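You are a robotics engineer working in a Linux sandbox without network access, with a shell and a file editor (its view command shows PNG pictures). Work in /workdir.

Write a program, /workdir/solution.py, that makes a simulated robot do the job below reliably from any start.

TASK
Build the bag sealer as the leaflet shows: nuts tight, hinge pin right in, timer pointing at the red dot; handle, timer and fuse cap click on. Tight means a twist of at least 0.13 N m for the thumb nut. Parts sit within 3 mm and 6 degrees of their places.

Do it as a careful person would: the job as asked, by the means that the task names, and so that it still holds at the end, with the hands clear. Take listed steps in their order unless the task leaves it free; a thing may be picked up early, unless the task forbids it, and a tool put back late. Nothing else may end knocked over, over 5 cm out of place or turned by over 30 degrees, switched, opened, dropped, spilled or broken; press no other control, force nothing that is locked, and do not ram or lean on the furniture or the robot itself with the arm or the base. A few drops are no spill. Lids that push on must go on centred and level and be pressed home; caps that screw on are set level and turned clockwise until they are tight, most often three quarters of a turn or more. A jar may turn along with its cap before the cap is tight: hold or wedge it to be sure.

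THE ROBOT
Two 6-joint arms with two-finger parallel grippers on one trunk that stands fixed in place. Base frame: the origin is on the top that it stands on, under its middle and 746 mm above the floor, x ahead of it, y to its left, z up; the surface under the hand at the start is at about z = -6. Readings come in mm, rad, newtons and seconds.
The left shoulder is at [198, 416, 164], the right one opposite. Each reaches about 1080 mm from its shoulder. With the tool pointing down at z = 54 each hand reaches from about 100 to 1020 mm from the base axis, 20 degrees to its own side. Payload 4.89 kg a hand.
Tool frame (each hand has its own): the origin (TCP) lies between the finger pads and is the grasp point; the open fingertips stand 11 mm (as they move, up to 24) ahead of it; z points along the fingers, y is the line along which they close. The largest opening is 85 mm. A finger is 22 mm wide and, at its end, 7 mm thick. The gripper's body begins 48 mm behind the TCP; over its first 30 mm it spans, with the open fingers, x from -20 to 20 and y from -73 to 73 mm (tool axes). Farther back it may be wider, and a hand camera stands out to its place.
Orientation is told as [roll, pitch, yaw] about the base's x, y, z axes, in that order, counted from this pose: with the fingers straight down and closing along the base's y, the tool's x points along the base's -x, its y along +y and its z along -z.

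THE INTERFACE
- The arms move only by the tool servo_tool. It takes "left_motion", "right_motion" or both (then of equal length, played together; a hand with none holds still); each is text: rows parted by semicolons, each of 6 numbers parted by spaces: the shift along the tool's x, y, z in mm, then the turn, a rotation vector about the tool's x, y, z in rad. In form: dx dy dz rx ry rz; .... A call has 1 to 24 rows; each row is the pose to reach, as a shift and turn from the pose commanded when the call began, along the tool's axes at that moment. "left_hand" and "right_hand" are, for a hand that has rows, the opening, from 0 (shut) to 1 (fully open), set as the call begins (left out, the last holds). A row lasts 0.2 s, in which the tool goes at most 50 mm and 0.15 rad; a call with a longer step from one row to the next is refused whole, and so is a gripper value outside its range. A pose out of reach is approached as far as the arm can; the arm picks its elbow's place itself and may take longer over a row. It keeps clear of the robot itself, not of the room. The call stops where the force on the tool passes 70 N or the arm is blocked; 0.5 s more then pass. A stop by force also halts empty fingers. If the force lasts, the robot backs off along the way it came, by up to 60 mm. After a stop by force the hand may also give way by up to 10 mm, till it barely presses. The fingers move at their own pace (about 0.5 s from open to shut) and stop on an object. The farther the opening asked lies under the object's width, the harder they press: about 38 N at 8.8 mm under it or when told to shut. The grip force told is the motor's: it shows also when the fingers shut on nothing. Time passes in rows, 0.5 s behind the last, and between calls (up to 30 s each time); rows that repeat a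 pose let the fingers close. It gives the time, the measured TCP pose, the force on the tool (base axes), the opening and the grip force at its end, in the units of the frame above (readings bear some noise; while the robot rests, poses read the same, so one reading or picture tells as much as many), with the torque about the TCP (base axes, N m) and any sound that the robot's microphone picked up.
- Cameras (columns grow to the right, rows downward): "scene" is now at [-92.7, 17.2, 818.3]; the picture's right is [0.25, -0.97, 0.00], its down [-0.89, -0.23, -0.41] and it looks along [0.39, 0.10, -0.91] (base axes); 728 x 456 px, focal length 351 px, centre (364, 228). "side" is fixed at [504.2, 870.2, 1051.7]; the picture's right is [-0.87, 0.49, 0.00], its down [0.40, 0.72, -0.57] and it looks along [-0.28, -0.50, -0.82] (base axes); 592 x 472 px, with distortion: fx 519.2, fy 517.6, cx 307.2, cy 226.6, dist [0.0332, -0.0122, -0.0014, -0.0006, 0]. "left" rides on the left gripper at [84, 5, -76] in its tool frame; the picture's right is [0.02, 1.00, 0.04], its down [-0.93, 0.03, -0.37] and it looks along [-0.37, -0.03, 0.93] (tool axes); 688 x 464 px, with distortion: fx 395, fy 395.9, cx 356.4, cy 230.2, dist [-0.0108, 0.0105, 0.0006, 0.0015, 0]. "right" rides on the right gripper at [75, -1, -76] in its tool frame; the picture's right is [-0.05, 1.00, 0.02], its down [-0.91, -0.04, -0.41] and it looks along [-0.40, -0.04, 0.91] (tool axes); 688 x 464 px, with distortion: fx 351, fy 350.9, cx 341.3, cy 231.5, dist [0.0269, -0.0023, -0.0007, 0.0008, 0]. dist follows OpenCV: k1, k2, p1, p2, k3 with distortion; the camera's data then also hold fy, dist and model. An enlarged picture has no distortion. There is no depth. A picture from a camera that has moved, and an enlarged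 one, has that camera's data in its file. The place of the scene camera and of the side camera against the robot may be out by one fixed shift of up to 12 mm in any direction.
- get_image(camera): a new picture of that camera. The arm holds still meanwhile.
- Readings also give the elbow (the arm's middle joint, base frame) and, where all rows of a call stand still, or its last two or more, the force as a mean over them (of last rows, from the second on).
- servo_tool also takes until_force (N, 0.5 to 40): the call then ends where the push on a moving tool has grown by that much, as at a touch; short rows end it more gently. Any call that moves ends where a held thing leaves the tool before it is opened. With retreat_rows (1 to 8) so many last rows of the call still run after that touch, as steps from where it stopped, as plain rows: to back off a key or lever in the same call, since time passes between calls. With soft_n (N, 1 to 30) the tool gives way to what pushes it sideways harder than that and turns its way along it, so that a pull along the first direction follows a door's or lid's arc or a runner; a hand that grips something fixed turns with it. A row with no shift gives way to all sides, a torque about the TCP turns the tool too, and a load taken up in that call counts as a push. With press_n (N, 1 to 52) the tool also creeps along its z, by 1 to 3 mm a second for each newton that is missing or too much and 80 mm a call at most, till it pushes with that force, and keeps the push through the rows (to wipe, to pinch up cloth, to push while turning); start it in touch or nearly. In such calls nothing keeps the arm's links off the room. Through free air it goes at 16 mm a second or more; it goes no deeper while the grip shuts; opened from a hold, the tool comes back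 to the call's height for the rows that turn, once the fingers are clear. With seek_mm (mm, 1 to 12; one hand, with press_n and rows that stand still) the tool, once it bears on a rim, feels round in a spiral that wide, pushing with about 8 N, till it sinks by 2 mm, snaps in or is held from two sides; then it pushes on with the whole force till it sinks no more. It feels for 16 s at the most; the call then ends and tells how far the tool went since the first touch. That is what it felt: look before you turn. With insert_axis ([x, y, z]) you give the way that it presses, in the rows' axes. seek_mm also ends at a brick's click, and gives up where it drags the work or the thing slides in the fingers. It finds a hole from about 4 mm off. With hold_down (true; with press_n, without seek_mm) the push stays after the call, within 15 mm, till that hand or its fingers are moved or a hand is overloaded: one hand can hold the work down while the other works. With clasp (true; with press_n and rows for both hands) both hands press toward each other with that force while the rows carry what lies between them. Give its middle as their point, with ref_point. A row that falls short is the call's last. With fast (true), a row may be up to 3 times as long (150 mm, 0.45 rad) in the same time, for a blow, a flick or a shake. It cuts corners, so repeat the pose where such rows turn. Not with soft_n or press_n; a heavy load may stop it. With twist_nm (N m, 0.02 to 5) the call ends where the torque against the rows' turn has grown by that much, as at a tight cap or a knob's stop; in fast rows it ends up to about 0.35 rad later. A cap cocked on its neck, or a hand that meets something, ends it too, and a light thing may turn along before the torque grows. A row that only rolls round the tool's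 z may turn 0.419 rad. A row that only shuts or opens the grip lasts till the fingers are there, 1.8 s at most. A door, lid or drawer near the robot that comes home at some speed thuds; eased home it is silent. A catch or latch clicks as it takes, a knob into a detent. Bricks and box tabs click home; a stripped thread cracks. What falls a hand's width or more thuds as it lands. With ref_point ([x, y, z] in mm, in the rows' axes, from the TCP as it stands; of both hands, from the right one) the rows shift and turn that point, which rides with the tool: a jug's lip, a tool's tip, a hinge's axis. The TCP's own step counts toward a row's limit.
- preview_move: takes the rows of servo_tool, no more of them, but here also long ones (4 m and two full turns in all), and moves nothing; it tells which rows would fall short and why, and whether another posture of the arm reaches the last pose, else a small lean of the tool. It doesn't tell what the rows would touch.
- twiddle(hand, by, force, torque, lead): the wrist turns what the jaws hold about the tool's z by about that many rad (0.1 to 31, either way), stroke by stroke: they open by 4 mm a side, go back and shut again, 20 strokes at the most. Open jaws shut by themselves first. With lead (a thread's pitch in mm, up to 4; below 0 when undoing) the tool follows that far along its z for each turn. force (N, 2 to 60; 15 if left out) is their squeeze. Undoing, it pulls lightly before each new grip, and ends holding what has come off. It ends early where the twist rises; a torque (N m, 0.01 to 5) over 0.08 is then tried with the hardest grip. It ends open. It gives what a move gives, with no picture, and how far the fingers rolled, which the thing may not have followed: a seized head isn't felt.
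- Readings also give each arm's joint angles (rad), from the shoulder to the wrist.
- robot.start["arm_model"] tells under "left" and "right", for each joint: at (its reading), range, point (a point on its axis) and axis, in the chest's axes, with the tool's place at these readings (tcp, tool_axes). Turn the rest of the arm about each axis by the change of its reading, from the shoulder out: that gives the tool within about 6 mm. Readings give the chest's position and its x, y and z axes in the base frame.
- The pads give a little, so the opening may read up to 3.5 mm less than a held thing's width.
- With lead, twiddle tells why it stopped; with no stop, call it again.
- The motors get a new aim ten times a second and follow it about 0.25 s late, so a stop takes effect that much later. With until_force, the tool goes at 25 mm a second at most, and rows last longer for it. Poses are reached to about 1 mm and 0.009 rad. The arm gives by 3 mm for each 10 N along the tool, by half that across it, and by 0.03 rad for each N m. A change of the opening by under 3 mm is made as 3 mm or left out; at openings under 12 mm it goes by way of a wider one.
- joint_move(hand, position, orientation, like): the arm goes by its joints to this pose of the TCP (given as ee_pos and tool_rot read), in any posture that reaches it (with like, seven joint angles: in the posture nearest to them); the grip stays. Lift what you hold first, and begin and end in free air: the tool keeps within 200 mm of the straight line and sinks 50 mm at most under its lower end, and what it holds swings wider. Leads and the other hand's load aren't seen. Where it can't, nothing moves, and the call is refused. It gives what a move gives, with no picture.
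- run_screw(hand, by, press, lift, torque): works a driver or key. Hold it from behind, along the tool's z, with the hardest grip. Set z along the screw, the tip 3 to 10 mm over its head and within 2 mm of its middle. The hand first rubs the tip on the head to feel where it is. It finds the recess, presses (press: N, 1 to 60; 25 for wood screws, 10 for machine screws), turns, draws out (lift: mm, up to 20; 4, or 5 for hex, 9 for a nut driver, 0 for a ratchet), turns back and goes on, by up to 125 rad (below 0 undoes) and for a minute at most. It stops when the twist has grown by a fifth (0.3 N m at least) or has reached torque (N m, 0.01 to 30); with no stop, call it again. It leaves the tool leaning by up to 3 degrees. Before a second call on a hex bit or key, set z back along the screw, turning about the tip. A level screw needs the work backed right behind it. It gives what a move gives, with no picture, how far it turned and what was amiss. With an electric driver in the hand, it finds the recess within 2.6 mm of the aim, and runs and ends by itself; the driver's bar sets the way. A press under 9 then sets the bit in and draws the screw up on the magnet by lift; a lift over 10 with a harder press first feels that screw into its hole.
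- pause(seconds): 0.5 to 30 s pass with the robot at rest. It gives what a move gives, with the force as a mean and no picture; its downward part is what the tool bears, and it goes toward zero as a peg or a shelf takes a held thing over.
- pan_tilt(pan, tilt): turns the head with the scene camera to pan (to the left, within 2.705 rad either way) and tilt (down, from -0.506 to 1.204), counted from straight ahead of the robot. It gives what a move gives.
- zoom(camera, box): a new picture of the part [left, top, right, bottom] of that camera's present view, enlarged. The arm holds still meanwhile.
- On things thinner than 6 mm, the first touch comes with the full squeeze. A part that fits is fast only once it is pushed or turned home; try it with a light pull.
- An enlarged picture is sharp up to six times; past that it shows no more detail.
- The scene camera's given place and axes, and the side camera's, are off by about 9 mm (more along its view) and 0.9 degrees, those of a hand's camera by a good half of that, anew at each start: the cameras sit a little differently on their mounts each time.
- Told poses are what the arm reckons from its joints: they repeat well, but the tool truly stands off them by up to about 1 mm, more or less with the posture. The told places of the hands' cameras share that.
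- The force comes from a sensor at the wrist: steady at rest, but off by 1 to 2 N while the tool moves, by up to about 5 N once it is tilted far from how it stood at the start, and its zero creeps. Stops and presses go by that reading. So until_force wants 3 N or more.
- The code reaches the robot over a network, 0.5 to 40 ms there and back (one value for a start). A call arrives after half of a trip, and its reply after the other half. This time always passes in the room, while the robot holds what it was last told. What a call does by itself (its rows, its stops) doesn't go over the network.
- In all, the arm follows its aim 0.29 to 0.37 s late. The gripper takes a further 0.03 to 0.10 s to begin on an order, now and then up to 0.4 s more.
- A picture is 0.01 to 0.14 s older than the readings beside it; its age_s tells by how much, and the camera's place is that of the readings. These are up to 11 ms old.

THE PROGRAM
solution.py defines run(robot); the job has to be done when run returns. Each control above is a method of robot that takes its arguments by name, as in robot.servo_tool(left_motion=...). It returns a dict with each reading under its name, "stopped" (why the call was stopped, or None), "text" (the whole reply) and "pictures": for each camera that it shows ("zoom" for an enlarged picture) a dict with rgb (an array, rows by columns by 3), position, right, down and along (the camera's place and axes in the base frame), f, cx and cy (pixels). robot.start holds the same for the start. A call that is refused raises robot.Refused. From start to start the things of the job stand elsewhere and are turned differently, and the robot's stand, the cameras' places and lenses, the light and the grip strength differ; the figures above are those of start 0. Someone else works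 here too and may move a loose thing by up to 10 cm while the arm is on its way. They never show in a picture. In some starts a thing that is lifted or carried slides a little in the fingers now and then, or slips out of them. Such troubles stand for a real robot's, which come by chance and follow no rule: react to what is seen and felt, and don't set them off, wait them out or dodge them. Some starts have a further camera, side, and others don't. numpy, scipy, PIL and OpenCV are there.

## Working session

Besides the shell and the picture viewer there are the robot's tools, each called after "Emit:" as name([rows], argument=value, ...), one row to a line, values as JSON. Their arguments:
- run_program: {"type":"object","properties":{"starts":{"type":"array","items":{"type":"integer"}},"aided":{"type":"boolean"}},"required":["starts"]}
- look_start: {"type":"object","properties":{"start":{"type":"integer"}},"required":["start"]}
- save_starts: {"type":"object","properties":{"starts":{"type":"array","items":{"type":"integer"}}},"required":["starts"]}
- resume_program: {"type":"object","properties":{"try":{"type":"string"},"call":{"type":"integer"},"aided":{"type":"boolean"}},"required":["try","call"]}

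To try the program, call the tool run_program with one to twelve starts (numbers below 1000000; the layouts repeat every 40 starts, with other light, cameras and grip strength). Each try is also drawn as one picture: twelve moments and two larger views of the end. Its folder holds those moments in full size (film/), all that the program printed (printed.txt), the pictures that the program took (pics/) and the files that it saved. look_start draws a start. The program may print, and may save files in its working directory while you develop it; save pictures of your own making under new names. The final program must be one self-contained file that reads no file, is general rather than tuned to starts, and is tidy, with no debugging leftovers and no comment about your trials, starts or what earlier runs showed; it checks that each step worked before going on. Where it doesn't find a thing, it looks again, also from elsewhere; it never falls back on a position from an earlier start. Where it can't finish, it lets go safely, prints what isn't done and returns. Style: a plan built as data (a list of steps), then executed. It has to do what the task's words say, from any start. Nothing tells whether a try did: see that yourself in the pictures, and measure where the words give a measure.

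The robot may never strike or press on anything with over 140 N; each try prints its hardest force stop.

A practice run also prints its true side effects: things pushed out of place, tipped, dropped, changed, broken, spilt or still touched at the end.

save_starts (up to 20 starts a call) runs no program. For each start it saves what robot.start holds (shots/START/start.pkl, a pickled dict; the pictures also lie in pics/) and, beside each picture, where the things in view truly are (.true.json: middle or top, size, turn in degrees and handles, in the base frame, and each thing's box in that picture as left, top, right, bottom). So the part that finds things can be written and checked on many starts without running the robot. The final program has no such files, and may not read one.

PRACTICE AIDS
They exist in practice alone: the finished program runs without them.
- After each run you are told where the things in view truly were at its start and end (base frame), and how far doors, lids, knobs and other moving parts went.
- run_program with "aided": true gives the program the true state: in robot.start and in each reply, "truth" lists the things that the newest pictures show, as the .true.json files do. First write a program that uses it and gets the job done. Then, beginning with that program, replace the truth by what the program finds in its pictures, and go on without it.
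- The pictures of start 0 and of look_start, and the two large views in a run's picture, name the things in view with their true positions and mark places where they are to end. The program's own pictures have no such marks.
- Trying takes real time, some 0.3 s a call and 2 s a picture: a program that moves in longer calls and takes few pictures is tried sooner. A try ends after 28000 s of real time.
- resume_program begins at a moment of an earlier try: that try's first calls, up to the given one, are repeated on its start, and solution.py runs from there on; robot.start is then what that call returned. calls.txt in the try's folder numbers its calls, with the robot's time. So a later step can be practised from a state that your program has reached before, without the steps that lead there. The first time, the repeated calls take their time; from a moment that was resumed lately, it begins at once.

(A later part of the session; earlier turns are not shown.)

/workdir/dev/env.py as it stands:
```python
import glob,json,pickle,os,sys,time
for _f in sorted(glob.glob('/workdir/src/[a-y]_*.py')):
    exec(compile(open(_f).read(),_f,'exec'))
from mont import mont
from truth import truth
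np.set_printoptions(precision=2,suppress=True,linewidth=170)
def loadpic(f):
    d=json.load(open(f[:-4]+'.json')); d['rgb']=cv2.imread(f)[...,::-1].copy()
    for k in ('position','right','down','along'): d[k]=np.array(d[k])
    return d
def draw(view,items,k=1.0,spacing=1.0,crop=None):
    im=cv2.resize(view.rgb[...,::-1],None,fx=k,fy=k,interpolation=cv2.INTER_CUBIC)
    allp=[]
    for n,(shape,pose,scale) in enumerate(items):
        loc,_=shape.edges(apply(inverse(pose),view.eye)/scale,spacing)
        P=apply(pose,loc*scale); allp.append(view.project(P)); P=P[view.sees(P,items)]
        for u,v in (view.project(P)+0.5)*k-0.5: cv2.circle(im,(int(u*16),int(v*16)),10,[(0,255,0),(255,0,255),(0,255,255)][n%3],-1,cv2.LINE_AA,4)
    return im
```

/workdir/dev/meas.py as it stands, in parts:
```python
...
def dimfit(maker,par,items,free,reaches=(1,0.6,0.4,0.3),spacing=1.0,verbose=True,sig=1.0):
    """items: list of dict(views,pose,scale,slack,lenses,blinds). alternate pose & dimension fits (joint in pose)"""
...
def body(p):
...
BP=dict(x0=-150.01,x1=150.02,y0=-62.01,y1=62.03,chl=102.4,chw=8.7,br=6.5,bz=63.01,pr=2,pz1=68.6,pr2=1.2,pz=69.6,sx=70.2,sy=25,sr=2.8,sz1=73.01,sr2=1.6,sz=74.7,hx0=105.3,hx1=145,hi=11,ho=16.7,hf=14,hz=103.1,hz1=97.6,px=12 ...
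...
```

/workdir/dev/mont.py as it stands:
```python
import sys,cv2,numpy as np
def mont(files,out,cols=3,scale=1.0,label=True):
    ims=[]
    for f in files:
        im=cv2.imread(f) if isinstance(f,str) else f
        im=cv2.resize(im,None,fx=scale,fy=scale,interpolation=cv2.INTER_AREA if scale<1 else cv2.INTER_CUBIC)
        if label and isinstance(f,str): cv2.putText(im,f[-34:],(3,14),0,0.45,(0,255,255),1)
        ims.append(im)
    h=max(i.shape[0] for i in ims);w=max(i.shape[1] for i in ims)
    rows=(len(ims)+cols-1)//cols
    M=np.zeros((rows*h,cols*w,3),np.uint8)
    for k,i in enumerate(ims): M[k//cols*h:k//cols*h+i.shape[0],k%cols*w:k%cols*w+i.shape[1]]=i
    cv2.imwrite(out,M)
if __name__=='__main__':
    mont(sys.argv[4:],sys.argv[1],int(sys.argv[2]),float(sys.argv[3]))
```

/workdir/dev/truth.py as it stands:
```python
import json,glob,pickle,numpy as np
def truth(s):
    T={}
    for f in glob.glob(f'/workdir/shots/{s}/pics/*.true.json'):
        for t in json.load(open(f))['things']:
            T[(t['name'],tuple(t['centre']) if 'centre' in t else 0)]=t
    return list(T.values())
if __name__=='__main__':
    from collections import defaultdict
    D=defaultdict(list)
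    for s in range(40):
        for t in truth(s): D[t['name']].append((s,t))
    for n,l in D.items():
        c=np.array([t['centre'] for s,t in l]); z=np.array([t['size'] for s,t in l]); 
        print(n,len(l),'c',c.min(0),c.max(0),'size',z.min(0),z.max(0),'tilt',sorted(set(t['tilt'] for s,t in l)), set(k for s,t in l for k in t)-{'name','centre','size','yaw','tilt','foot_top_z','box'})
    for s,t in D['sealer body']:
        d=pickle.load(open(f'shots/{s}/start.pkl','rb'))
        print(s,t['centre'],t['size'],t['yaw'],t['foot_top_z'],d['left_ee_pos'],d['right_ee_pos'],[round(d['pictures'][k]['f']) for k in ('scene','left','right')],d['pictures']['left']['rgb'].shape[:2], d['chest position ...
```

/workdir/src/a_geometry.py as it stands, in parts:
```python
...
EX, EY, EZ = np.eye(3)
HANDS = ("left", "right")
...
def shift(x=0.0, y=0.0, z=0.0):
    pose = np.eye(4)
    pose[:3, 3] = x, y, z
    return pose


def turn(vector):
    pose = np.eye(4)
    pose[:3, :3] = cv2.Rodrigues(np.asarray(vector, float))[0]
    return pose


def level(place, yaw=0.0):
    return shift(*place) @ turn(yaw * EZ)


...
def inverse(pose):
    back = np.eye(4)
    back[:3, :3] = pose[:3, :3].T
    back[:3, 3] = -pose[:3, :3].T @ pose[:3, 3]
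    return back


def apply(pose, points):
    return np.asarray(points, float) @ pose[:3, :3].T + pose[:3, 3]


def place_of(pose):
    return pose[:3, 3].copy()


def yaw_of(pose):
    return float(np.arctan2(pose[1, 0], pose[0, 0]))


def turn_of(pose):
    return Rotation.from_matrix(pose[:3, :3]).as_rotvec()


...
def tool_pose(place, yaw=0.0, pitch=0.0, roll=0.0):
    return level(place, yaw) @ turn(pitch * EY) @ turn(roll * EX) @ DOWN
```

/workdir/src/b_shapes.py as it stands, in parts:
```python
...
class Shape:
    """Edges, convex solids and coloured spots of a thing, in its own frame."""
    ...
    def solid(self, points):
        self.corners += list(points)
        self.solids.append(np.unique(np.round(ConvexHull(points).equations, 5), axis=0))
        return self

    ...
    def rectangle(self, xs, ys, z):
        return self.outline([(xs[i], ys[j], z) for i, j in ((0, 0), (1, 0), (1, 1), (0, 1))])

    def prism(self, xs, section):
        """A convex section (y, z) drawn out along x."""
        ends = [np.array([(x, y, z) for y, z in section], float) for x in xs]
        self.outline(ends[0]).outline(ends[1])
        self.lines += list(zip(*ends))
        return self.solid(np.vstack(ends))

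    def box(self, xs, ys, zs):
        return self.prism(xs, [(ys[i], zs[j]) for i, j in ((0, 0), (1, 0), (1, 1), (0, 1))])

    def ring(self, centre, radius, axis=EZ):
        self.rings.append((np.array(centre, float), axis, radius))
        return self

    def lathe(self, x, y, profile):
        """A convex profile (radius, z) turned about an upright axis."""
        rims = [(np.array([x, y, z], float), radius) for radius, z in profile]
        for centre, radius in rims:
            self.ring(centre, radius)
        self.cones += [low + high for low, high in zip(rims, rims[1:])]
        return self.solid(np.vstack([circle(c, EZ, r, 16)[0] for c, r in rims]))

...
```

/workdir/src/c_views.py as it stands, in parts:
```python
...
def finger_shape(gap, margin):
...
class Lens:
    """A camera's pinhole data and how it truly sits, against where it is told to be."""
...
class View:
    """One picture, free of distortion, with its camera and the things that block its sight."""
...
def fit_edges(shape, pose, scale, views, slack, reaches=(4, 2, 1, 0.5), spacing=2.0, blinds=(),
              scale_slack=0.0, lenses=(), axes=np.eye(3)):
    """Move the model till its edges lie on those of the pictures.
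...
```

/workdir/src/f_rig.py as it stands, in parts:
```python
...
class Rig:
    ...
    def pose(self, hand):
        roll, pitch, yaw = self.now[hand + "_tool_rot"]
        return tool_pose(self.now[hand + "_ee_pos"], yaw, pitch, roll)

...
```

View /workdir/start0/pics/000_scene.png

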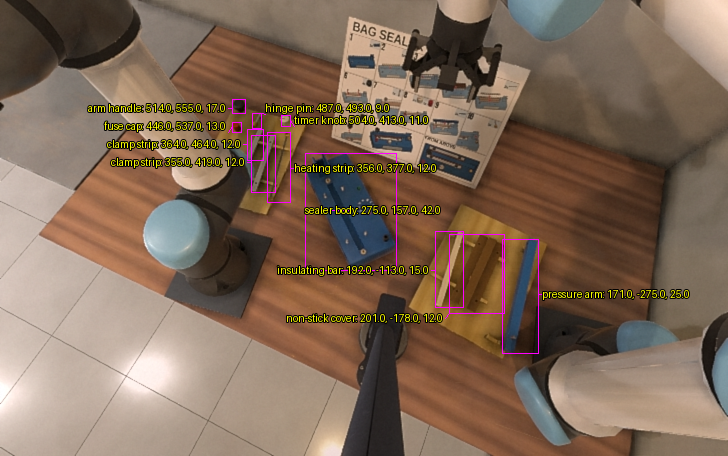

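```bash
cd /workdir; cat >> dev/env.py <<'E'
def loadrun(d):
    d=glob.glob('/workdir/runs/'+d)[0]
    m=pickle.load(open(d+'/meta.pkl','rb'))
    fs=sorted([f for f in glob.glob(d+'/pics/*.png') if not os.path.basename(f).startswith('000_')],key=lambda f:int(os.path.basename(f).split('_')[0]))
    if len(fs)!=len(m['meta']): print('MISMATCH',len(fs),len(m['meta']))
    m['lenses']={h:Lens(loadpic(d+f'/pics/000_{h}.png')) for h in ('left','right','scene') if os.path.exists(d+f'/pics/000_{h}.png')}
    for x,f in zip(m['meta'],fs):
        x['file']=f; h=x['cam']
        if h in HANDS:
            r=x['now'][h+'_tool_rot']; x['tool']=tool_pose(x['now'][h+'_ee_pos'],r[2],r[1],r[0]); x['gap']=x['now'][h+'_finger_gap']
    m['dir']=d
    return m
def viewof(m,x,blind=True):
    v=View(loadpic(x['file']),m['lenses'][x['cam']],[(finger_shape(x['gap'],0.8),x['tool'],1.0)] if blind and 'tool' in x else [])
    v.meta=x
    return v
E
cd dev; python3 - <<'E'
from env import *
m=loadrun('006_start9')
F=[x for x in m['meta'] if x['tag']=='finger' and x['cam']=='left']
print([x['gap'] for x in F][::3])
mont([x['file'] for x in F[:18]],'/tmp/m.png',3,0.55)
E
```

```text
[85.2, 60.5, 40.3, 20.4, 8.9, 0.0, 85.2]
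```

View /tmp/m.png

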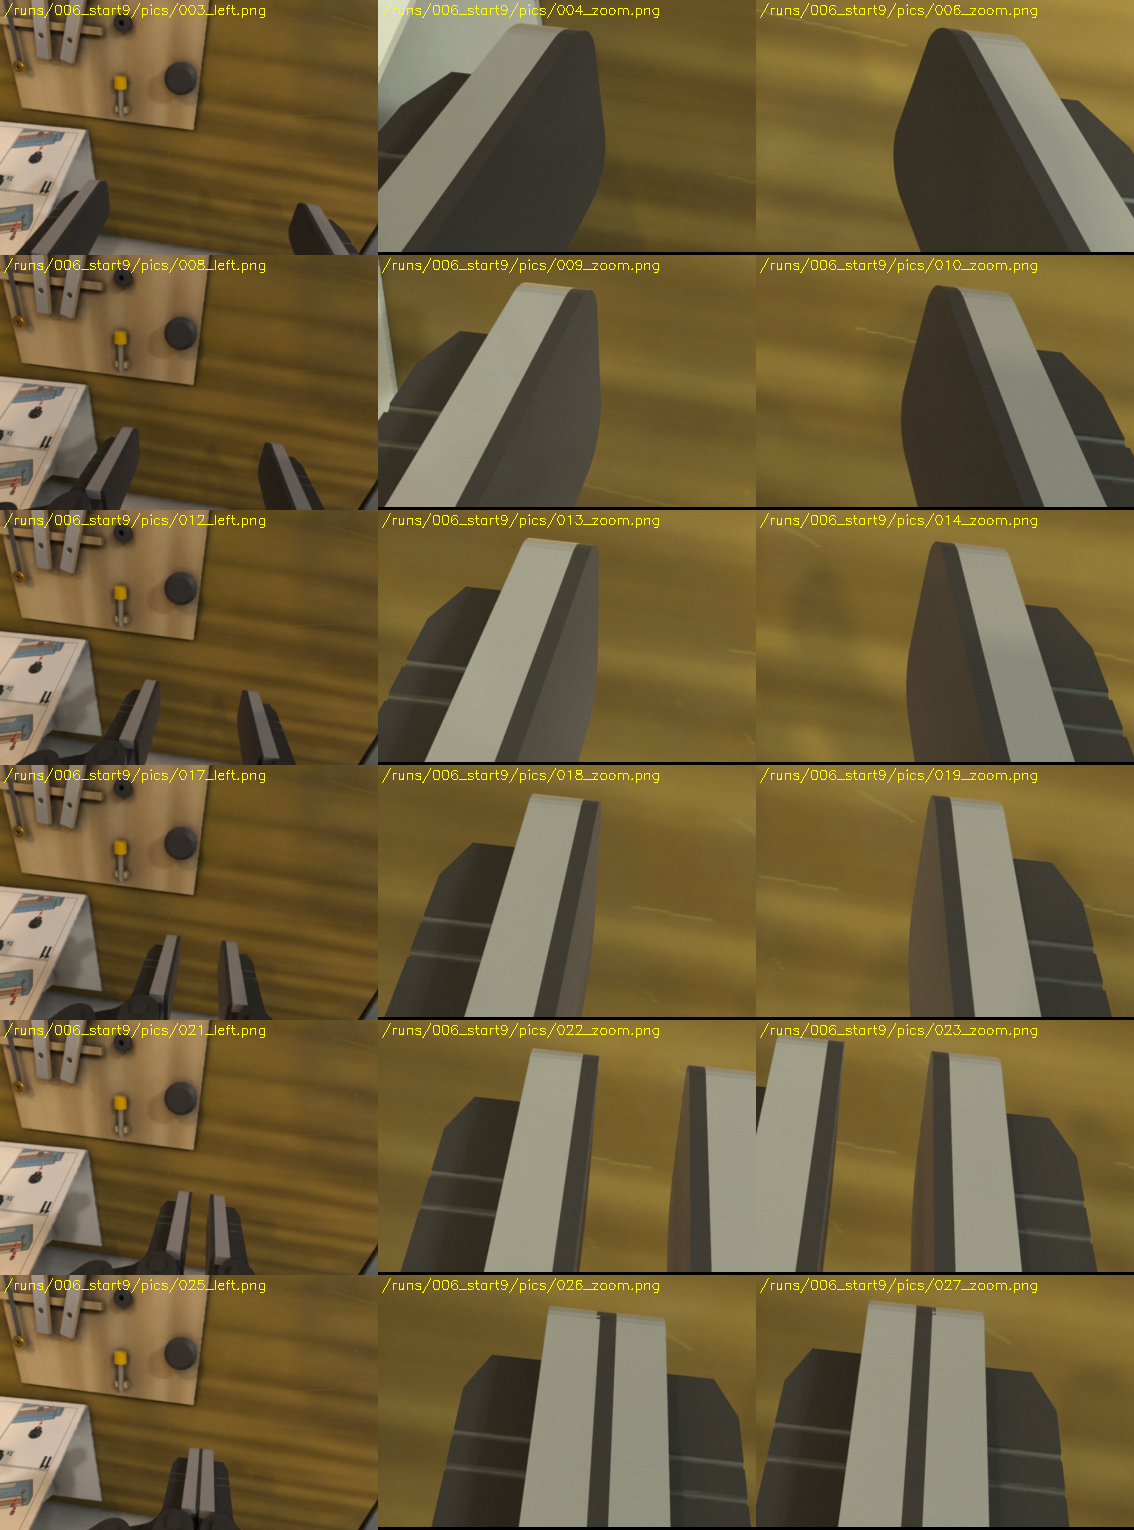

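```bash
cd /workdir/dev; cat > t9.py <<'E'
from meas import *
items=[]
for s in (9,1,6,18):
    m=loadrun(f'006_start{s}')
    B=[t for t in m['truth'] if t['name']=='sealer body'][0]; sc=B['size'][0]/300; P=level([*B['centre'][:2],B['foot_top_z'][0]],np.radians(B['yaw']))
    print('start',s,'truth',place_of(P),B['yaw'],sc)
    for h in HANDS:
        lens=m['lenses'][h]
        Vf=[viewof(m,x) for x in m['meta'] if x['tag']=='body:full' and x['cam']==h]
        Vz=[viewof(m,x) for x in m['meta'] if x['tag']=='body' and x['cam']==h]
        t=time.time()
        f=fit_edges(body(BP),P,sc,Vf,[20,20,20,0,0,.2],(14,10,7,5,3,2),4,scale_slack=.05,lenses=[lens])
        print(h,'full %.1f %.2f %.4f'%(time.time()-t,f.score,f.scale),place_of(f.pose),'%.2f'%np.degrees(yaw_of(f.pose)),place_of(lens.error),np.degrees(turn_of(lens.error)))
        f=fit_edges(body(BP),f.pose,f.scale,Vz,[20,20,20,0.01,0.01,.2],(3,2,1,0.6,0.6),2,scale_slack=.05,lenses=[lens])
        print(h,'zoom %.1f %.2f %.4f'%(time.time()-t,f.score,f.scale),place_of(f.pose),'%.2f'%np.degrees(yaw_of(f.pose)),place_of(lens.error),np.degrees(turn_of(lens.error)),np.degrees(f.pose[2,:2]))
        # per-station residuals
        st={}
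        for v in Vz: st.setdefault(tuple(np.round(v.eye)),[]).append(v)
        for k,vs in st.items():
            g=fit_edges(body(BP),f.pose,f.scale,vs,[5,5,5,.02,.02,.02],(2,1,0.5,0.4),2)
            print('     ',len(vs),'%.2f'%g.score,apply(g.pose,(0,0,58))-apply(f.pose,(0,0,58)),np.degrees(turn_of(g.pose@inverse(f.pose))),g.doubt[:3])
            items.append(dict(views=vs,pose=g.pose,scale=f.scale,slack=[5,5,5,.02,.02,.02]))
        m.setdefault('cal',{})[h]=(lens.error.copy(),f.pose,f.scale)
    pickle.dump(m['cal'],open(f'/tmp/cal{s}.pkl','wb'))
E
python3 t9.py
```

```text
start 9 truth [258. -95.  -4.] 24.0 0.9966666666666667
left full 0.4 0.56 0.9874 [257.27 -95.5   -4.12] 23.96 [ 0.81 -3.88 10.24] [-0.41 -0.   -0.53]
left zoom 1.3 0.58 0.9900 [257.07 -95.37  -5.34] 24.04 [ 0.9  -5.32 11.77] [-0.64  0.03 -0.53] [-0.    0.23]
      4 0.68 [ 0.03 -0.16  0.46] [ 0.19 -0.05  0.01] [0.03 0.06 0.05]
      3 0.60 [ 3.69  1.57 -3.07] [-0.4  -0.51 -0.08] [0.08 0.04 0.07]
      4 0.60 [-0.   -0.1  -0.08] [ 0.    0.18 -0.19] [0.03 0.05 0.03]
      4 0.62 [ 0.57  0.16 -1.56] [-0.55 -0.5  -0.03] [0.03 0.04 0.05]
      2 0.59 [-0.25  0.14 -2.26] [-0.28 -0.15 -0.03] [0.06 0.06 0.1 ]
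right full 0.5 0.56 0.9870 [256.88 -95.19  -3.68] 23.78 [-1.97 -0.79 -1.62] [-0.51 -0.02 -0.24]
right zoom 1.4 0.59 0.9897 [256.55 -94.36  -3.91] 23.83 [-2.17  0.36 -1.03] [-0.27  0.03 -0.17] [0.05 0.84]
      4 0.67 [ 0.15 -0.35  0.89] [-0.99 -0.17  0.02] [0.03 0.05 0.04]
      3 0.59 [ 1.38  0.77 -0.83] [-0.66 -0.07 -0.01] [0.08 0.05 0.08]
      4 0.63 [-0.14  0.16  0.22] [ 0.    0.27 -0.42] [0.03 0.05 0.03]
      4 0.62 [ 0.56  0.12 -1.32] [-0.56 -0.33 -0.03] [0.04 0.04 0.06]
      2 0.62 [-1.03 -0.37 -1.71] [-0.63 -0.81 -0.02] [0.06 0.06 0.11]
start 1 truth [408.  97.  -3.] -138.0 0.99
left full 0.4 0.55 0.9841 [408.14  97.91  -2.49] -138.12 [ 2.42 -1.55  0.06] [ 0.11 -0.1   0.33]
left zoom 1.4 0.57 0.9875 [408.67  97.53  -3.08] -138.02 [ 2.43 -1.89  0.85] [ 0.08 -0.07  0.32] [-0.02  0.61]
      4 0.60 [-0.17  0.05  0.03] [ 0.6   0.5  -0.09] [0.04 0.06 0.05]
      3 0.61 [-2.96 -2.83 -2.66] [ 0.68  0.71 -0.11] [0.07 0.05 0.07]
      4 0.68 [ 0.18  0.82 -0.27] [ 0.13 -0.19 -0.42] [0.03 0.06 0.03]
      4 0.62 [-0.49 -0.   -1.4 ] [ 0.09  1.32 -0.02] [0.04 0.04 0.05]
      2 0.57 [ 0.65  0.57 -1.44] [ 0.01 -0.63 -0.08] [0.06 0.08 0.11]
right full 0.5 0.57 0.9850 [408.88  97.74  -3.26] -138.30 [ 1.56 -3.99 11.83] [ 0.43 -0.09 -0.44]
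right zoom 1.4 0.60 0.9879 [408.97  97.86  -2.67] -138.20 [ 1.59 -3.04 11.99] [ 0.57 -0.08 -0.59] [-0.01 -0.07]
      4 0.60 [-0.19  0.1   0.42] [ 0.06 -0.06  0.05] [0.05 0.05 0.05]
      3 0.54 [-0.14 -0.06 -0.27] [0.14 0.06 0.08] [0.05 0.08 0.08]
      4 0.68 [-0.19 -0.01 -0.43] [-0.55 -0.75 -0.24] [0.04 0.04 0.03]
      4 0.62 [-0.46 -0.28 -2.15] [-0.01  0.51 -0.04] [0.04 0.04 0.06]
      2 0.59 [ 0.3   0.35 -1.69] [-0.31 -1.4  -0.02] [0.05 0.1  0.13]
start 6 truth [ 343. -105.   -9.] -146.0 0.9866666666666667
left full 0.4 0.54 0.9799 [ 343.6  -104.46   -9.79] -146.43 [-0.14  1.02  6.52] [-0.57 -0.02 -0.63]
left zoom 1.3 0.59 0.9837 [ 343.93 -105.02  -10.46] -146.38 [-0.64  0.48  7.07] [-0.68  0.13 -0.58] [0.05 0.64]
      4 0.63 [-0.21  0.29  0.55] [ 1.31  0.6  -0.09] [0.04 0.06 0.04]
      3 0.59 [-2.29 -1.83 -2.42] [ 0.83  0.72 -0.1 ] [0.08 0.05 0.07]
      3 0.69 [ 0.04  0.05 -0.03] [-0.1   0.02  0.06] [0.09 0.05 0.06]
      4 0.61 [-0.91 -0.3  -1.69] [ 0.43  0.2  -0.02] [0.04 0.04 0.05]
      2 0.62 [ 0.27 -0.01 -1.51] [ 1.3  -0.75  0.05] [0.07 0.07 0.11]
right full 0.4 0.60 0.9783 [ 343.83 -104.75  -10.48] -146.25 [-2.02 -0.69 -4.25] [-0.02 -0.53 -0.22]
right zoom 1.4 0.61 0.9857 [ 344.69 -105.48  -10.68] -146.12 [-1.87  0.22 -5.43] [ 0.12 -0.57 -0.3 ] [-0.01  0.95]
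      4 0.67 [-0.25  0.44  1.02] [ 1.17  0.47 -0.01] [0.04 0.06 0.05]
      3 0.61 [-0.42 -0.33 -0.2 ] [0.42 0.14 0.08] [0.06 0.07 0.08]
      4 0.69 [-0.25  0.33 -0.24] [ 0.05 -0.23 -0.34] [0.03 0.05 0.04]
      4 0.62 [-0.68 -0.33 -1.64] [ 0.68  0.61 -0.09] [0.04 0.04 0.05]
      2 0.62 [ 0.14  0.1  -0.93] [ 0.73 -0.61 -0.02] [0.06 0.09 0.11]
start 18 truth [316.  -8.   0.] 178.0 0.96
left full 0.4 0.58 0.9504 [315.66  -8.13   0.32] 177.87 [-2.91 -2.93  4.73] [-0.47 -0.29 -0.32]
left zoom 1.4 0.60 0.9477 [315.22  -8.85   0.61] 178.06 [-2.92 -2.03  6.47] [-0.31 -0.24 -0.43] [-0.02  0.74]
      4 0.62 [0.13 0.59 1.24] [ 0.6  -0.22  0.01] [0.02 0.05 0.04]
      3 0.61 [-2.56 -0.2  -1.89] [ 1.11 -0.04 -0.11] [0.08 0.03 0.07]
      4 0.69 [ 0.   -0.16  0.14] [-0.1  -0.2  -0.29] [0.02 0.05 0.03]
      4 0.63 [ 0.19 -0.01 -0.02] [ 0.29  0.27 -0.04] [0.03 0.04 0.05]
      2 0.62 [ 2.21 -0.21 -2.13] [ 0.86  0.34 -0.01] [0.06 0.05 0.1 ]
right full 0.4 0.59 0.9526 [316.4   -8.12   0.02] 177.99 [-4.85 -5.62  1.1 ] [-0.54 -0.05 -0.57]
right zoom 1.4 0.61 0.9482 [316.19  -8.24   1.03] 178.15 [-4.84 -4.57  2.76] [-0.39 -0.01 -0.76] [-0.18  0.12]
      4 0.66 [0.02 0.17 0.46] [-0.23  0.04  0.01] [0.02 0.03 0.04]
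      3 0.63 [-2.73 -0.08 -2.41] [ 0.5   0.05 -0.06] [0.08 0.04 0.08]
      4 0.66 [-0.11  0.07 -0.4 ] [-0.98 -0.25 -0.36] [0.02 0.05 0.03]
      4 0.65 [-0.11 -0.04 -0.1 ] [ 0.31 -0.04 -0.04] [0.03 0.04 0.05]
      2 0.62 [ 1.76 -0.34 -2.68] [0.42 0.56 0.07] [0.06 0.06 0.11]
```

```bash
cd /workdir/dev; cat > t10.py <<'E'
from meas import *
items=[]
for s in (9,1,6,18):
    m=loadrun(f'006_start{s}'); cal=pickle.load(open(f'/tmp/cal{s}.pkl','rb'))
    B=[t for t in m['truth'] if t['name']=='sealer body'][0]; sc=B['size'][0]/300
    for h in HANDS:
        m['lenses'][h].error,P,_=cal[h]
        Vz=[viewof(m,x) for x in m['meta'] if x['tag']=='body' and x['cam']==h]
        st={}
        for v in Vz: st.setdefault(tuple(np.round(v.eye)),[]).append(v)
        for k,vs in st.items():
            g=fit_edges(body(BP),P,sc,vs,[9,9,9,.03,.03,.03],(4,3,2,2,1,1),2)
            items.append(dict(views=vs,pose=g.pose,scale=sc,slack=[5,5,5,.02,.02,.02],s=s,h=h))
p=dimfit(body,BP,items,list(BP),(1.5,1,1,0.7,0.5,0.5,0.4,0.4),1.5)
pickle.dump((p,[(i['s'],i['h'],i['views'][0].told,inverse(i['views'][0].pose)@i['pose'],i['scale']) for i in items]),open('/tmp/st.pkl','wb'))
mont([draw(v,[(body(p),it['pose'],it['scale'])],spacing=2) for it in items[:2] for v in it['views']][:6],'/tmp/m.png',2,1)
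E
python3 t10.py
```

```text
x0=-147.90, x1=148.48, y0=-60.87, y1=60.83, chl=101.66, chw=8.69, br=6.04, bz=63.04, pr=2.02, pz1=68.20, pr2=1.25, pz=70.03, sx=70.01, sy=25.03, sr=2.51, sz1=73.13, sr2=1.51, sz=75.09, hx0=105.09, hx1=143.88, hi=10.49, ho=16.46, hf=13.50, hz=102.91, hz1=97.74, px=124.99, pzz=87.01, phr=3.65, rx=118.94, rz=75.87, wx=139.23, wz=91.98, tx=-24.00, ty=-39.03, tr=3.01, tz1=68.61, tr2=2.23, tz=70.33, dx=-43.96, dz=58.82, dr=3.56, lx=30.96, ly=-44.02, lr=4.98, lz1=61.41, lr2=3.01, lz=63.59, fx=-127.02, fy=-44.05, fr=6.92, fz1=73.84(±0.07), fr2=6.32, fz=75.09, fh=4.41 | scores [0.78 0.81 0.76 0.84 0.78 0.76 0.84 0.77 0.86 0.79 0.72 0.85 0.84 0.86 0.74 0.71 0.69 0.83 0.86 0.72 0.79 0.83 0.83 0.87 0.78 0.79 0.8  0.84 0.86 0.78 0.75 0.84 0.85
 0.83 0.79 0.76 0.87 0.82 0.83 0.79]
```

View /tmp/m.png

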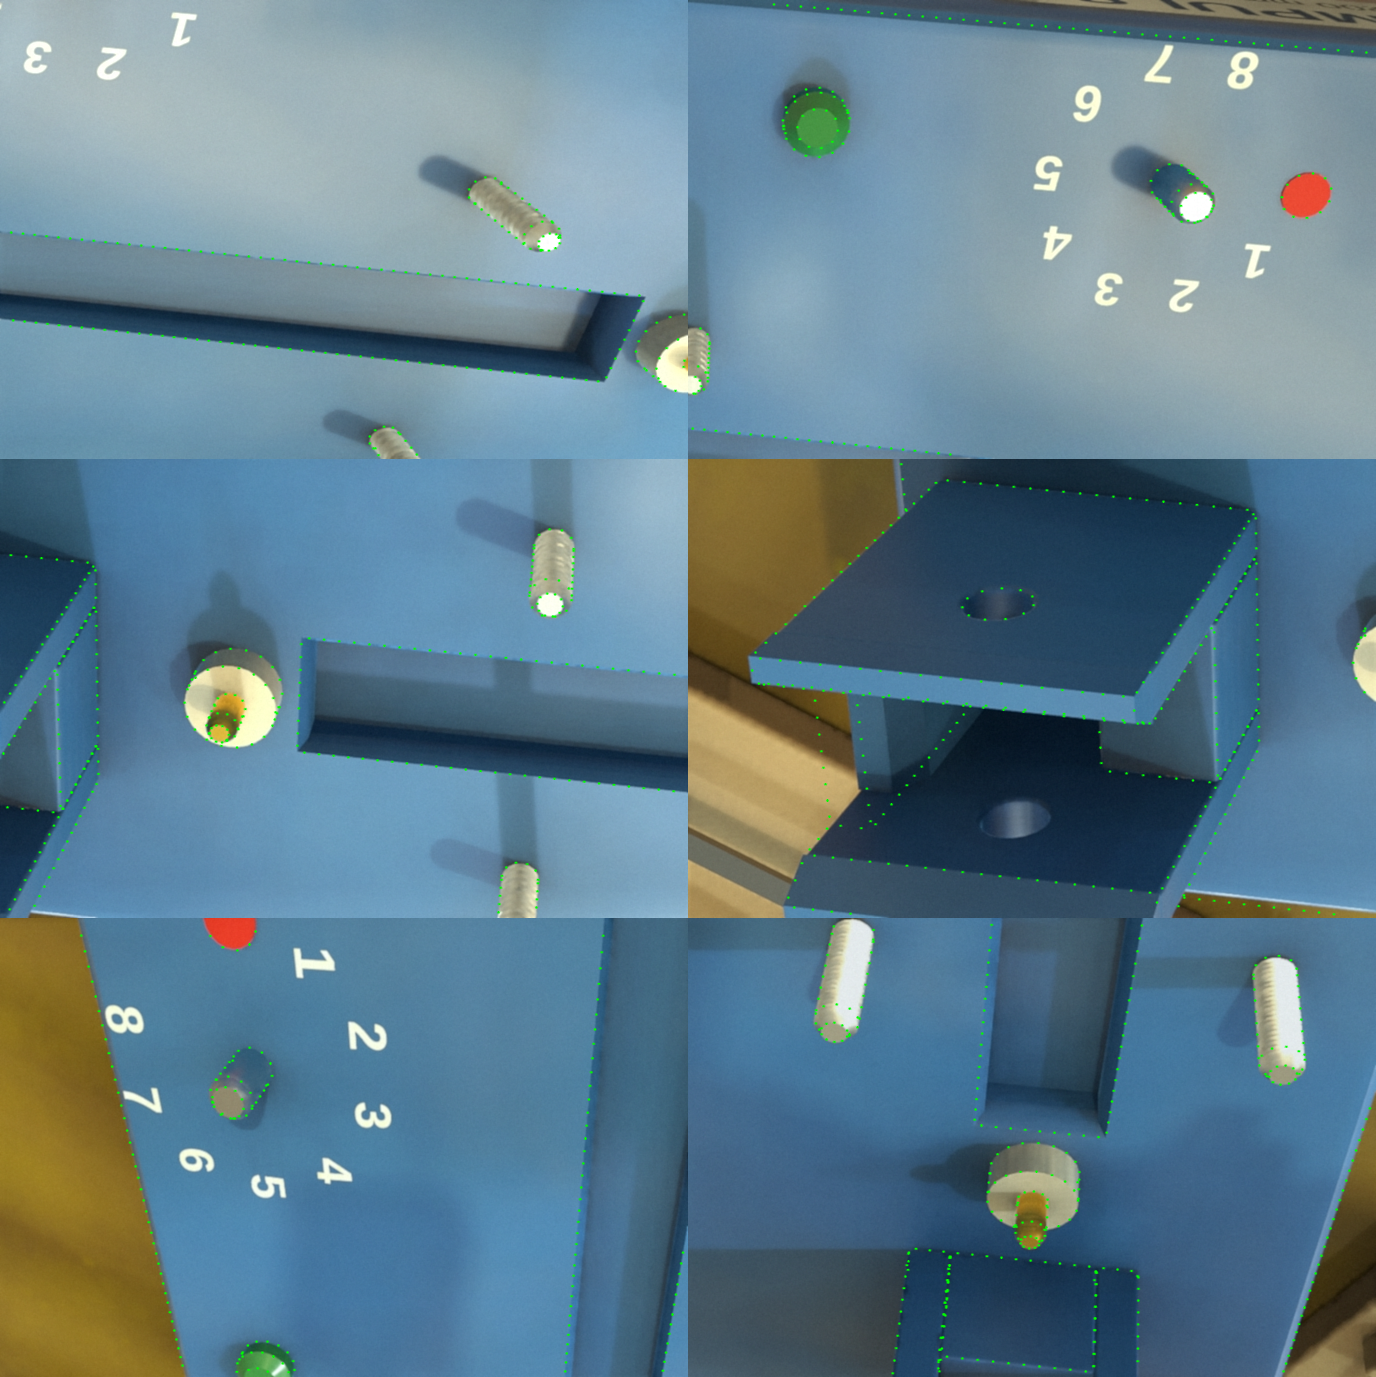

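```bash
cd /workdir/dev; cat > t11.py <<'E'
from meas import *
from scipy.optimize import least_squares
p,S=pickle.load(open('/tmp/st.pkl','rb'))
pts=np.array([(-94,20,65),(46,-5,65),(125,20,90),(-24,-39,60),(86,20,65)])
for s in (9,1,6,18):
  for h in HANDS:
    L=[x for x in S if x[0]==s and x[1]==h]; sc=L[0][4]
    P0=L[0][2]@L[0][3]
    def res(x):
        E=shift(*x[:3])@turn(x[3:6]); P=P0@shift(*x[6:9])@turn(x[9:12]); k=1+x[12]
        return np.array([apply(t@E,k*apply(c,pts*sc))-apply(P,pts*sc*k) for _,_,t,c,_ in L]).ravel()
    r=least_squares(res,np.zeros(13)); x=r.x; P=P0@shift(*x[6:9])@turn(x[9:12])
    C=np.sqrt(np.diag(np.linalg.inv(r.jac.T@r.jac)))*np.sqrt(5)*r.fun.std()
    print(s,h,x[:3],np.degrees(x[3:6]),'P',place_of(P),'%.2f'%np.degrees(yaw_of(P)),np.degrees(P[2,:2]),'sc %.4f %.4f'%(sc,sc*(1+x[12])),'rms %.2f'%r.fun.std(),C[:3],C[12]*100)
    print('    ',*r.fun.reshape(5,5,3).mean(1))
E
python3 t11.py
```

```text
9 left [ 0.48 -3.32 10.84] [-0.27  0.11 -0.49] P [257.19 -95.54  -4.86] 23.92 [0.21 0.07] sc 0.9967 0.9950 rms 0.18 [0.23 0.35 0.36] 0.11309531042990911
     [-0.1   0.24  0.11] [ 0.03 -0.13 -0.32] [-0.06 -0.07 -0.1 ] [0.06 0.08 0.15] [ 0.08 -0.12  0.16]
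9 right [-2.16 -0.67 -1.05] [-0.46  0.02 -0.2 ] P [256.75 -95.31  -4.48] 23.77 [0.1 0.1] sc 0.9967 0.9958 rms 0.13 [0.16 0.28 0.26] 0.0812319847076705
     [ 0.    0.   -0.06] [-0.04  0.05 -0.  ] [-0.06 -0.08 -0.07] [ 0.1  -0.02  0.13] [-0.01  0.05  0.  ]
1 left [ 2.31 -2.01  0.54] [ 0.02 -0.04  0.3 ] P [408.11  97.91  -3.19] -138.08 [0.15 0.07] sc 0.9900 0.9916 rms 0.22 [0.28 0.46 0.43] 0.13606486292777029
     [-0.03  0.05 -0.18] [-0.03 -0.19 -0.37] [0.27 0.11 0.08] [-0.17  0.02  0.22] [-0.05  0.02  0.24]
1 right [ 1.84 -3.32 11.97] [ 0.49 -0.15 -0.61] P [408.93  98.03  -3.07] -138.18 [-0.   -0.02] sc 0.9900 0.9916 rms 0.23 [0.27 0.46 0.44] 0.13853167966951
     [ 0.05 -0.2   0.04] [0.2  0.24 0.41] [-0.23  0.06 -0.17] [0.01 0.01 0.08] [-0.03 -0.12 -0.36]
6 left [-0.74  2.08  6.81] [-0.4   0.16 -0.61] P [ 343.72 -104.45   -9.61] -146.38 [-0.01  0.08] sc 0.9867 0.9860 rms 0.10 [0.12 0.21 0.18] 0.061766064662255316
     [-0.06  0.06  0.05] [ 0.   -0.12 -0.01] [ 0.07  0.07 -0.02] [-0.06 -0.    0.01] [ 0.04 -0.01 -0.03]
6 right [-1.74 -0.64 -4.79] [-0.13 -0.59 -0.39] P [ 343.93 -104.38  -10.27] -146.13 [0.07 0.08] sc 0.9867 0.9869 rms 0.26 [0.34 0.54 0.53] 0.16409596029929174
     [ 0.07 -0.1  -0.03] [0.28 0.01 0.36] [-0.36  0.14 -0.5 ] [0.07 0.26 0.13] [-0.06 -0.31  0.05]
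18 left [-2.61 -2.14  4.19] [-0.34 -0.37 -0.37] P [315.94  -8.14  -0.22] 177.89 [0.11 0.19] sc 0.9600 0.9625 rms 0.19 [0.23 0.39 0.36] 0.11576139346269984
     [-0.07  0.02  0.27] [-0.03 -0.1  -0.19] [ 0.16  0.06 -0.21] [-0.14  0.03  0.06] [ 0.09 -0.01  0.08]
18 right [-4.51 -5.08 -0.06] [-0.51 -0.13 -0.72] P [316.67  -8.12  -0.07] 178.07 [0.05 0.14] sc 0.9600 0.9640 rms 0.21 [0.26 0.43 0.44] 0.12974467157120834
     [ 0.09 -0.07  0.17] [-0.12 -0.1  -0.12] [ 0.16  0.09 -0.33] [-0.    0.14  0.19] [-0.13 -0.05  0.08]
```

```bash
cd /workdir/dev; cat > t12.py <<'E'
from meas import *
def body2(p):
    s=Shape(); g=type('o',(),p); top=58; cx=-24; cy=20
    s.solid([(x,y,z) for xs,ys,z in ((g.X,g.Y,0),(g.X,g.Y,g.Z),(g.x1,g.y1,top)) for x in (-xs,xs) for y in (-ys,ys)])
    s.rectangle((-g.x1,g.x1),(-g.y1,g.y1),top).rectangle((-g.X,g.X),(-g.Y,g.Y),g.Z)
    s.rectangle((cx-g.chl,cx+g.chl),(cy-g.chw,cy+g.chw),top)
    for i in (-1,1):
        s.lathe(cx+i*110,cy,[(g.br,top),(g.br,g.bz)]).lathe(cx+i*110,cy,[(g.pr,g.bz),(g.pr,g.pz1),(g.pr2,g.pz)])
        for j in (-1,1): s.lathe(cx+i*g.sx,cy+j*g.sy,[(g.sr,top),(g.sr,g.sz1),(g.sr2,g.sz)])
        s.prism((g.hx0,g.hx1),[(cy+i*y,z) for y,z in ((g.hi,top),(g.ho,top),(g.ho,g.hz),(g.hf,g.hz),(g.hi,g.hz1))])
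        s.ring((g.px,cy+i*g.ho,g.pzz),g.phr,EY).ring((g.px,cy+i*g.hi,g.pzz),g.phi,EY)
    s.box((g.hx0,g.rx),(cy-g.hi,cy+g.hi),(top,g.rz)).box((g.wx,g.hx1),(cy-g.hi,cy+g.hi),(top,g.wz))
    s.lathe(g.tx,g.ty,[(g.tr,top),(g.tr,g.tz1),(g.tr2,g.tz)]).ring((g.dx,g.ty,g.dz),g.dr)
    s.lathe(g.lx,g.ly,[(g.lr,top),(g.lr,g.lz1),(g.lr2,g.lz)])
    s.lathe(g.fx,g.fy,[(g.fr,top),(g.fr,g.fz1),(g.fr2,g.fz)]).ring((g.fx,g.fy,g.fz),g.fh)
    return s
p,S=pickle.load(open('/tmp/st.pkl','rb'))
p.update(X=150.01,Y=62.01,Z=56.2,x1=148.2,y1=60.2,phi=3.4,wz=84.1,wx=139.1); del p['x0'],p['y0']
items=[];k=0
for s in (9,1,6,18):
    m=loadrun(f'006_start{s}'); cal=pickle.load(open(f'/tmp/cal{s}.pkl','rb'))
    for h in HANDS:
        m['lenses'][h].error,P,_=cal[h]
        Vz=[viewof(m,x) for x in m['meta'] if x['tag']=='body' and x['cam']==h]
        st={}
        for v in Vz: st.setdefault(tuple(np.round(v.eye)),[]).append(v)
        for _,vs in st.items():
            items.append(dict(views=vs,pose=vs[0].pose@S[k][3],scale=S[k][4],slack=[5,5,5,.02,.02,.02],s=s,h=h)); k+=1
p=dimfit(body2,p,items,['wz','wx'],(3,2),1.5,sig=3)
p=dimfit(body2,p,items,list(p),(1,0.7,0.5,0.5,0.4,0.4),1.5)
mont([draw(v,[(body2(p),it['pose'],it['scale'])],spacing=2) for it in items[2:5] for v in it['views'][::3]][:4],'/tmp/m.png',2,0.9)
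E
python3 t12.py
```

```text
wz=85.56(±0.13), wx=138.96(±0.12) | scores [0.87 0.82 0.81 0.83 0.78 0.83 0.83 0.83 0.83 0.76 0.77 0.87 0.87 0.83 0.74 0.78 0.83 0.86 0.85 0.75 0.85 0.85 0.9  0.8  0.73 0.82 0.87 0.87 0.81 0.74 0.77 0.84 0.88
 0.82 0.77 0.81 0.82 0.86 0.82 0.76]
x1=147.03, y1=59.86, chl=101.64, chw=8.67, br=6.03, bz=62.99, pr=2.03, pz1=67.89, pr2=1.25, pz=69.98, sx=70.00, sy=25.02, sr=2.50, sz1=73.36, sr2=1.51, sz=75.00, hx0=105.00, hx1=143.72, hi=10.48, ho=16.43, hf=13.45, hz=102.83, hz1=97.64, px=124.83, pzz=86.99, phr=3.63, rx=118.80, rz=75.68, wx=139.69, wz=84.85, tx=-23.91, ty=-39.01, tr=3.02, tz1=67.89, tr2=2.23, tz=70.19, dx=-43.89, dz=58.62, dr=3.56, lx=31.01, ly=-43.98, lr=4.96, lz1=61.12, lr2=3.00, lz=63.24, fx=-126.98, fy=-44.04, fr=6.89, fz1=73.43(±0.08), fr2=6.26, fz=74.92, fh=3.72, X=148.87, Y=61.50, Z=55.97, phi=3.84 | scores [0.84 0.82 0.8  0.83 0.85 0.87 0.86 0.81 0.85 0.82 0.75 0.87 0.84 0.85 0.79 0.75 0.79 0.87 0.86 0.81 0.86 0.86 0.86 0.78 0.82 0.82 0.86 0.9  0.84 0.82 0.8  0.87 0.88
 0.83 0.83 0.82 0.87 0.85 0.85 0.84]
```

View /tmp/m.png

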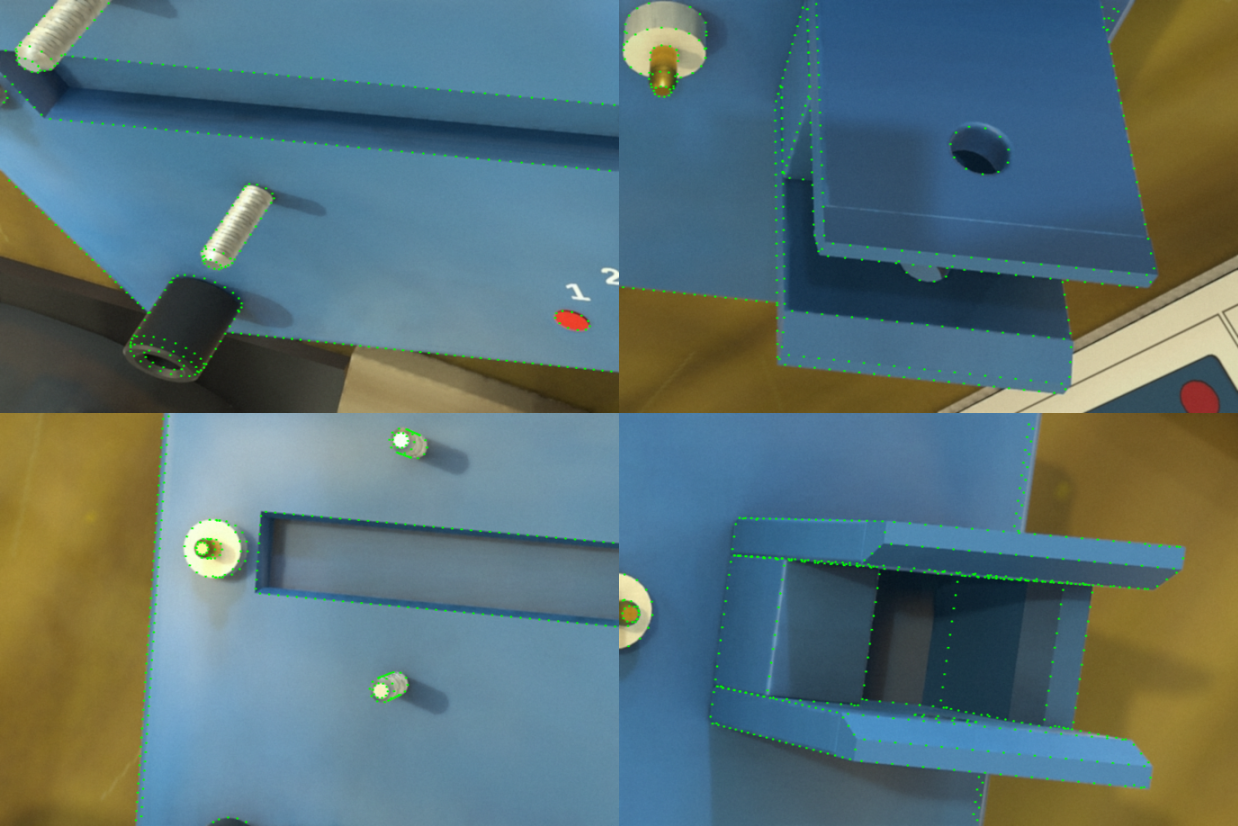

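```bash
cd /workdir/dev; cat > t13.py <<'E'
from meas import *
def body3(p,coarse=False):
    s=Shape(); g=type('o',(),p); top=58; cx=-24; cy=20
    s.solid([(x,y,z) for xs,ys,z in ((150,62,0),(150,62,55.5),(147.5,59.5,top)) for x in (-xs,xs) for y in (-ys,ys)])
    if coarse: s.rectangle((-149,149),(-61.2,61.2),57).rectangle((-149.5,149.5),(-61.5,61.5),1)
    s.rectangle((cx-101.65,cx+101.65),(cy-8.67,cy+8.67),top)
    for i in (-1,1):
        s.lathe(cx+i*110,cy,[(6,top),(6,63)]).lathe(cx+i*110,cy,[(2,63),(2,68),(1.2,70)])
        for j in (-1,1): s.lathe(cx+i*70,cy+j*25,[(2.5,top),(2.5,73.2),(1.5,75)])
        s.prism((105,144),[(cy+i*y,z) for y,z in ((10.5,top),(16.5,top),(16.5,103),(13.5,103),(10.5,97.7))])
        s.ring((125,cy+i*16.5,87),g.phr,EY)
    s.box((105,119),(cy-10.5,cy+10.5),(top,g.rz)).box((g.wx,g.wx1),(cy-10.5,cy+10.5),(top,g.wz))
    s.lathe(-24,-39,[(3,top),(3,68.2),(2.2,70.2)]).ring((-44,-39,58.6),3.5)
    s.lathe(31,-44,[(5,top),(5,61.2),(3,63.3)])
    s.lathe(-127,-44,[(6.9,top),(6.9,75)]).ring((-127,-44,75),g.fh)
    return s
p=dict(phr=3.63,rz=76,wx=135.5,wx1=140.5,wz=91.1,fh=4.4)
if __name__=='__main__':
  items=[]
  for s in (9,1,6,18):
    m=loadrun(f'006_start{s}'); cal={}
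    B=[t for t in m['truth'] if t['name']=='sealer body'][0]; sc=B['size'][0]/300; P=level([*B['centre'][:2],B['foot_top_z'][0]],np.radians(B['yaw']))
    print('start',s,'truth',place_of(P),B['yaw'],sc)
    for h in HANDS:
        lens=m['lenses'][h]
        Vf=[viewof(m,x) for x in m['meta'] if x['tag']=='body:full' and x['cam']==h]
        Vz=[viewof(m,x) for x in m['meta'] if x['tag']=='body' and x['cam']==h]
        t=time.time()
        f=fit_edges(body3(p,1),P,sc,Vf,[20,20,20,0,0,.2],(14,10,7,5,3,2),4,scale_slack=.05,lenses=[lens])
        f=fit_edges(body3(p),f.pose,f.scale,Vz,[20,20,20,0.0,0.0,.2],(3,2,1,0.6,0.6),2,scale_slack=.05,lenses=[lens])
        print(h,'zoom %.1f %.2f %.4f'%(time.time()-t,f.score,f.scale),place_of(f.pose),'%.2f'%np.degrees(yaw_of(f.pose)),place_of(lens.error),np.degrees(turn_of(lens.error)),np.degrees(f.pose[2,:2]))
        st={}
        for v in Vz: st.setdefault(tuple(np.round(v.eye)),[]).append(v)
        for k,vs in st.items():
            items.append(dict(views=vs,pose=f.pose,scale=f.scale,slack=[5,5,5,.02,.02,.02]))
        cal[h]=(lens.error.copy(),f.pose,f.scale)
    pickle.dump(cal,open(f'/workdir/dev/cal{s}.pkl','wb'))
  dimfit(body3,p,items,list(p),(1.5,1,0.7,0.5,0.4),1.5)
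E
python3 t13.py
cat >> env.py <<'E'
def loadcal(s):
    m=loadrun(f'006_start{s}'); cal=pickle.load(open(f'/workdir/dev/cal{s}.pkl','rb'))
    for h in HANDS: m['lenses'][h].error=cal[h][0]
    m['scale']=np.mean([cal[h][2] for h in HANDS]); m['z']=np.mean([cal[h][1][2,3] for h in HANDS]); m['body']=cal['left'][1]
    return m
E
python3 - <<'E'
from env import *
m=loadrun('006_start9'); m2=loadrun('006_start18')
mont([x['file'] for x in m['meta'] if x['tag']=='pressure arm'][:9]+[x['file'] for x in m2['meta'] if x['tag']=='pressure arm'][:6],'/tmp/m.png',3,0.62)
E
```

```text
start 9 truth [258. -95.  -4.] 24.0 0.9966666666666667
left zoom 1.2 0.77 0.9929 [257.13 -95.67  -4.73] 23.97 [ 0.52 -3.9  11.51] [-0.38  0.12 -0.5 ] [0. 0.]
right zoom 1.2 0.83 0.9955 [256.68 -95.42  -3.94] 23.75 [-2.02  0.34 -1.29] [-0.26 -0.   -0.18] [0. 0.]
start 1 truth [408.  97.  -3.] -138.0 0.99
left zoom 1.2 0.80 0.9882 [408.15  98.    -2.15] -138.01 [ 2.2  -0.39  0.91] [ 0.31 -0.    0.25] [0. 0.]
right zoom 1.2 0.81 0.9926 [409.01  97.88  -2.66] -138.17 [ 1.8  -2.35 11.23] [ 0.69 -0.13 -0.6 ] [0. 0.]
start 6 truth [ 343. -105.   -9.] -146.0 0.9866666666666667
left zoom 1.2 0.82 0.9855 [ 343.61 -104.38   -9.46] -146.38 [-0.8   2.13  6.95] [-0.39  0.18 -0.59] [0. 0.]
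right zoom 1.3 0.83 0.9904 [ 344.19 -104.43   -9.98] -146.18 [-1.75  1.48 -6.29] [ 0.33 -0.61 -0.35] [0. 0.]
start 18 truth [316.  -8.   0.] 178.0 0.96
left zoom 1.3 0.83 0.9613 [316.02  -8.03   0.11] 177.93 [-2.41 -1.61  4.39] [-0.22 -0.4  -0.38] [0. 0.]
right zoom 1.3 0.83 0.9621 [316.73  -8.07   0.01] 178.06 [-4.48 -4.52  0.51] [-0.35 -0.13 -0.67] [0. 0.]
phr=3.73, rz=75.78, wx=136.28, wx1=140.32, wz=90.61, fh=3.46 | scores [0.82 0.8  0.78 0.85 0.89 0.85 0.84 0.79 0.87 0.92 0.73 0.86 0.91 0.87 0.86 0.73 0.73 0.86 0.87 0.87 0.84 0.83 0.84 0.88 0.89 0.82 0.84 0.9  0.87 0.91 0.83 0.84 0.88
 0.86 0.9  0.82 0.86 0.87 0.88 0.92]
```

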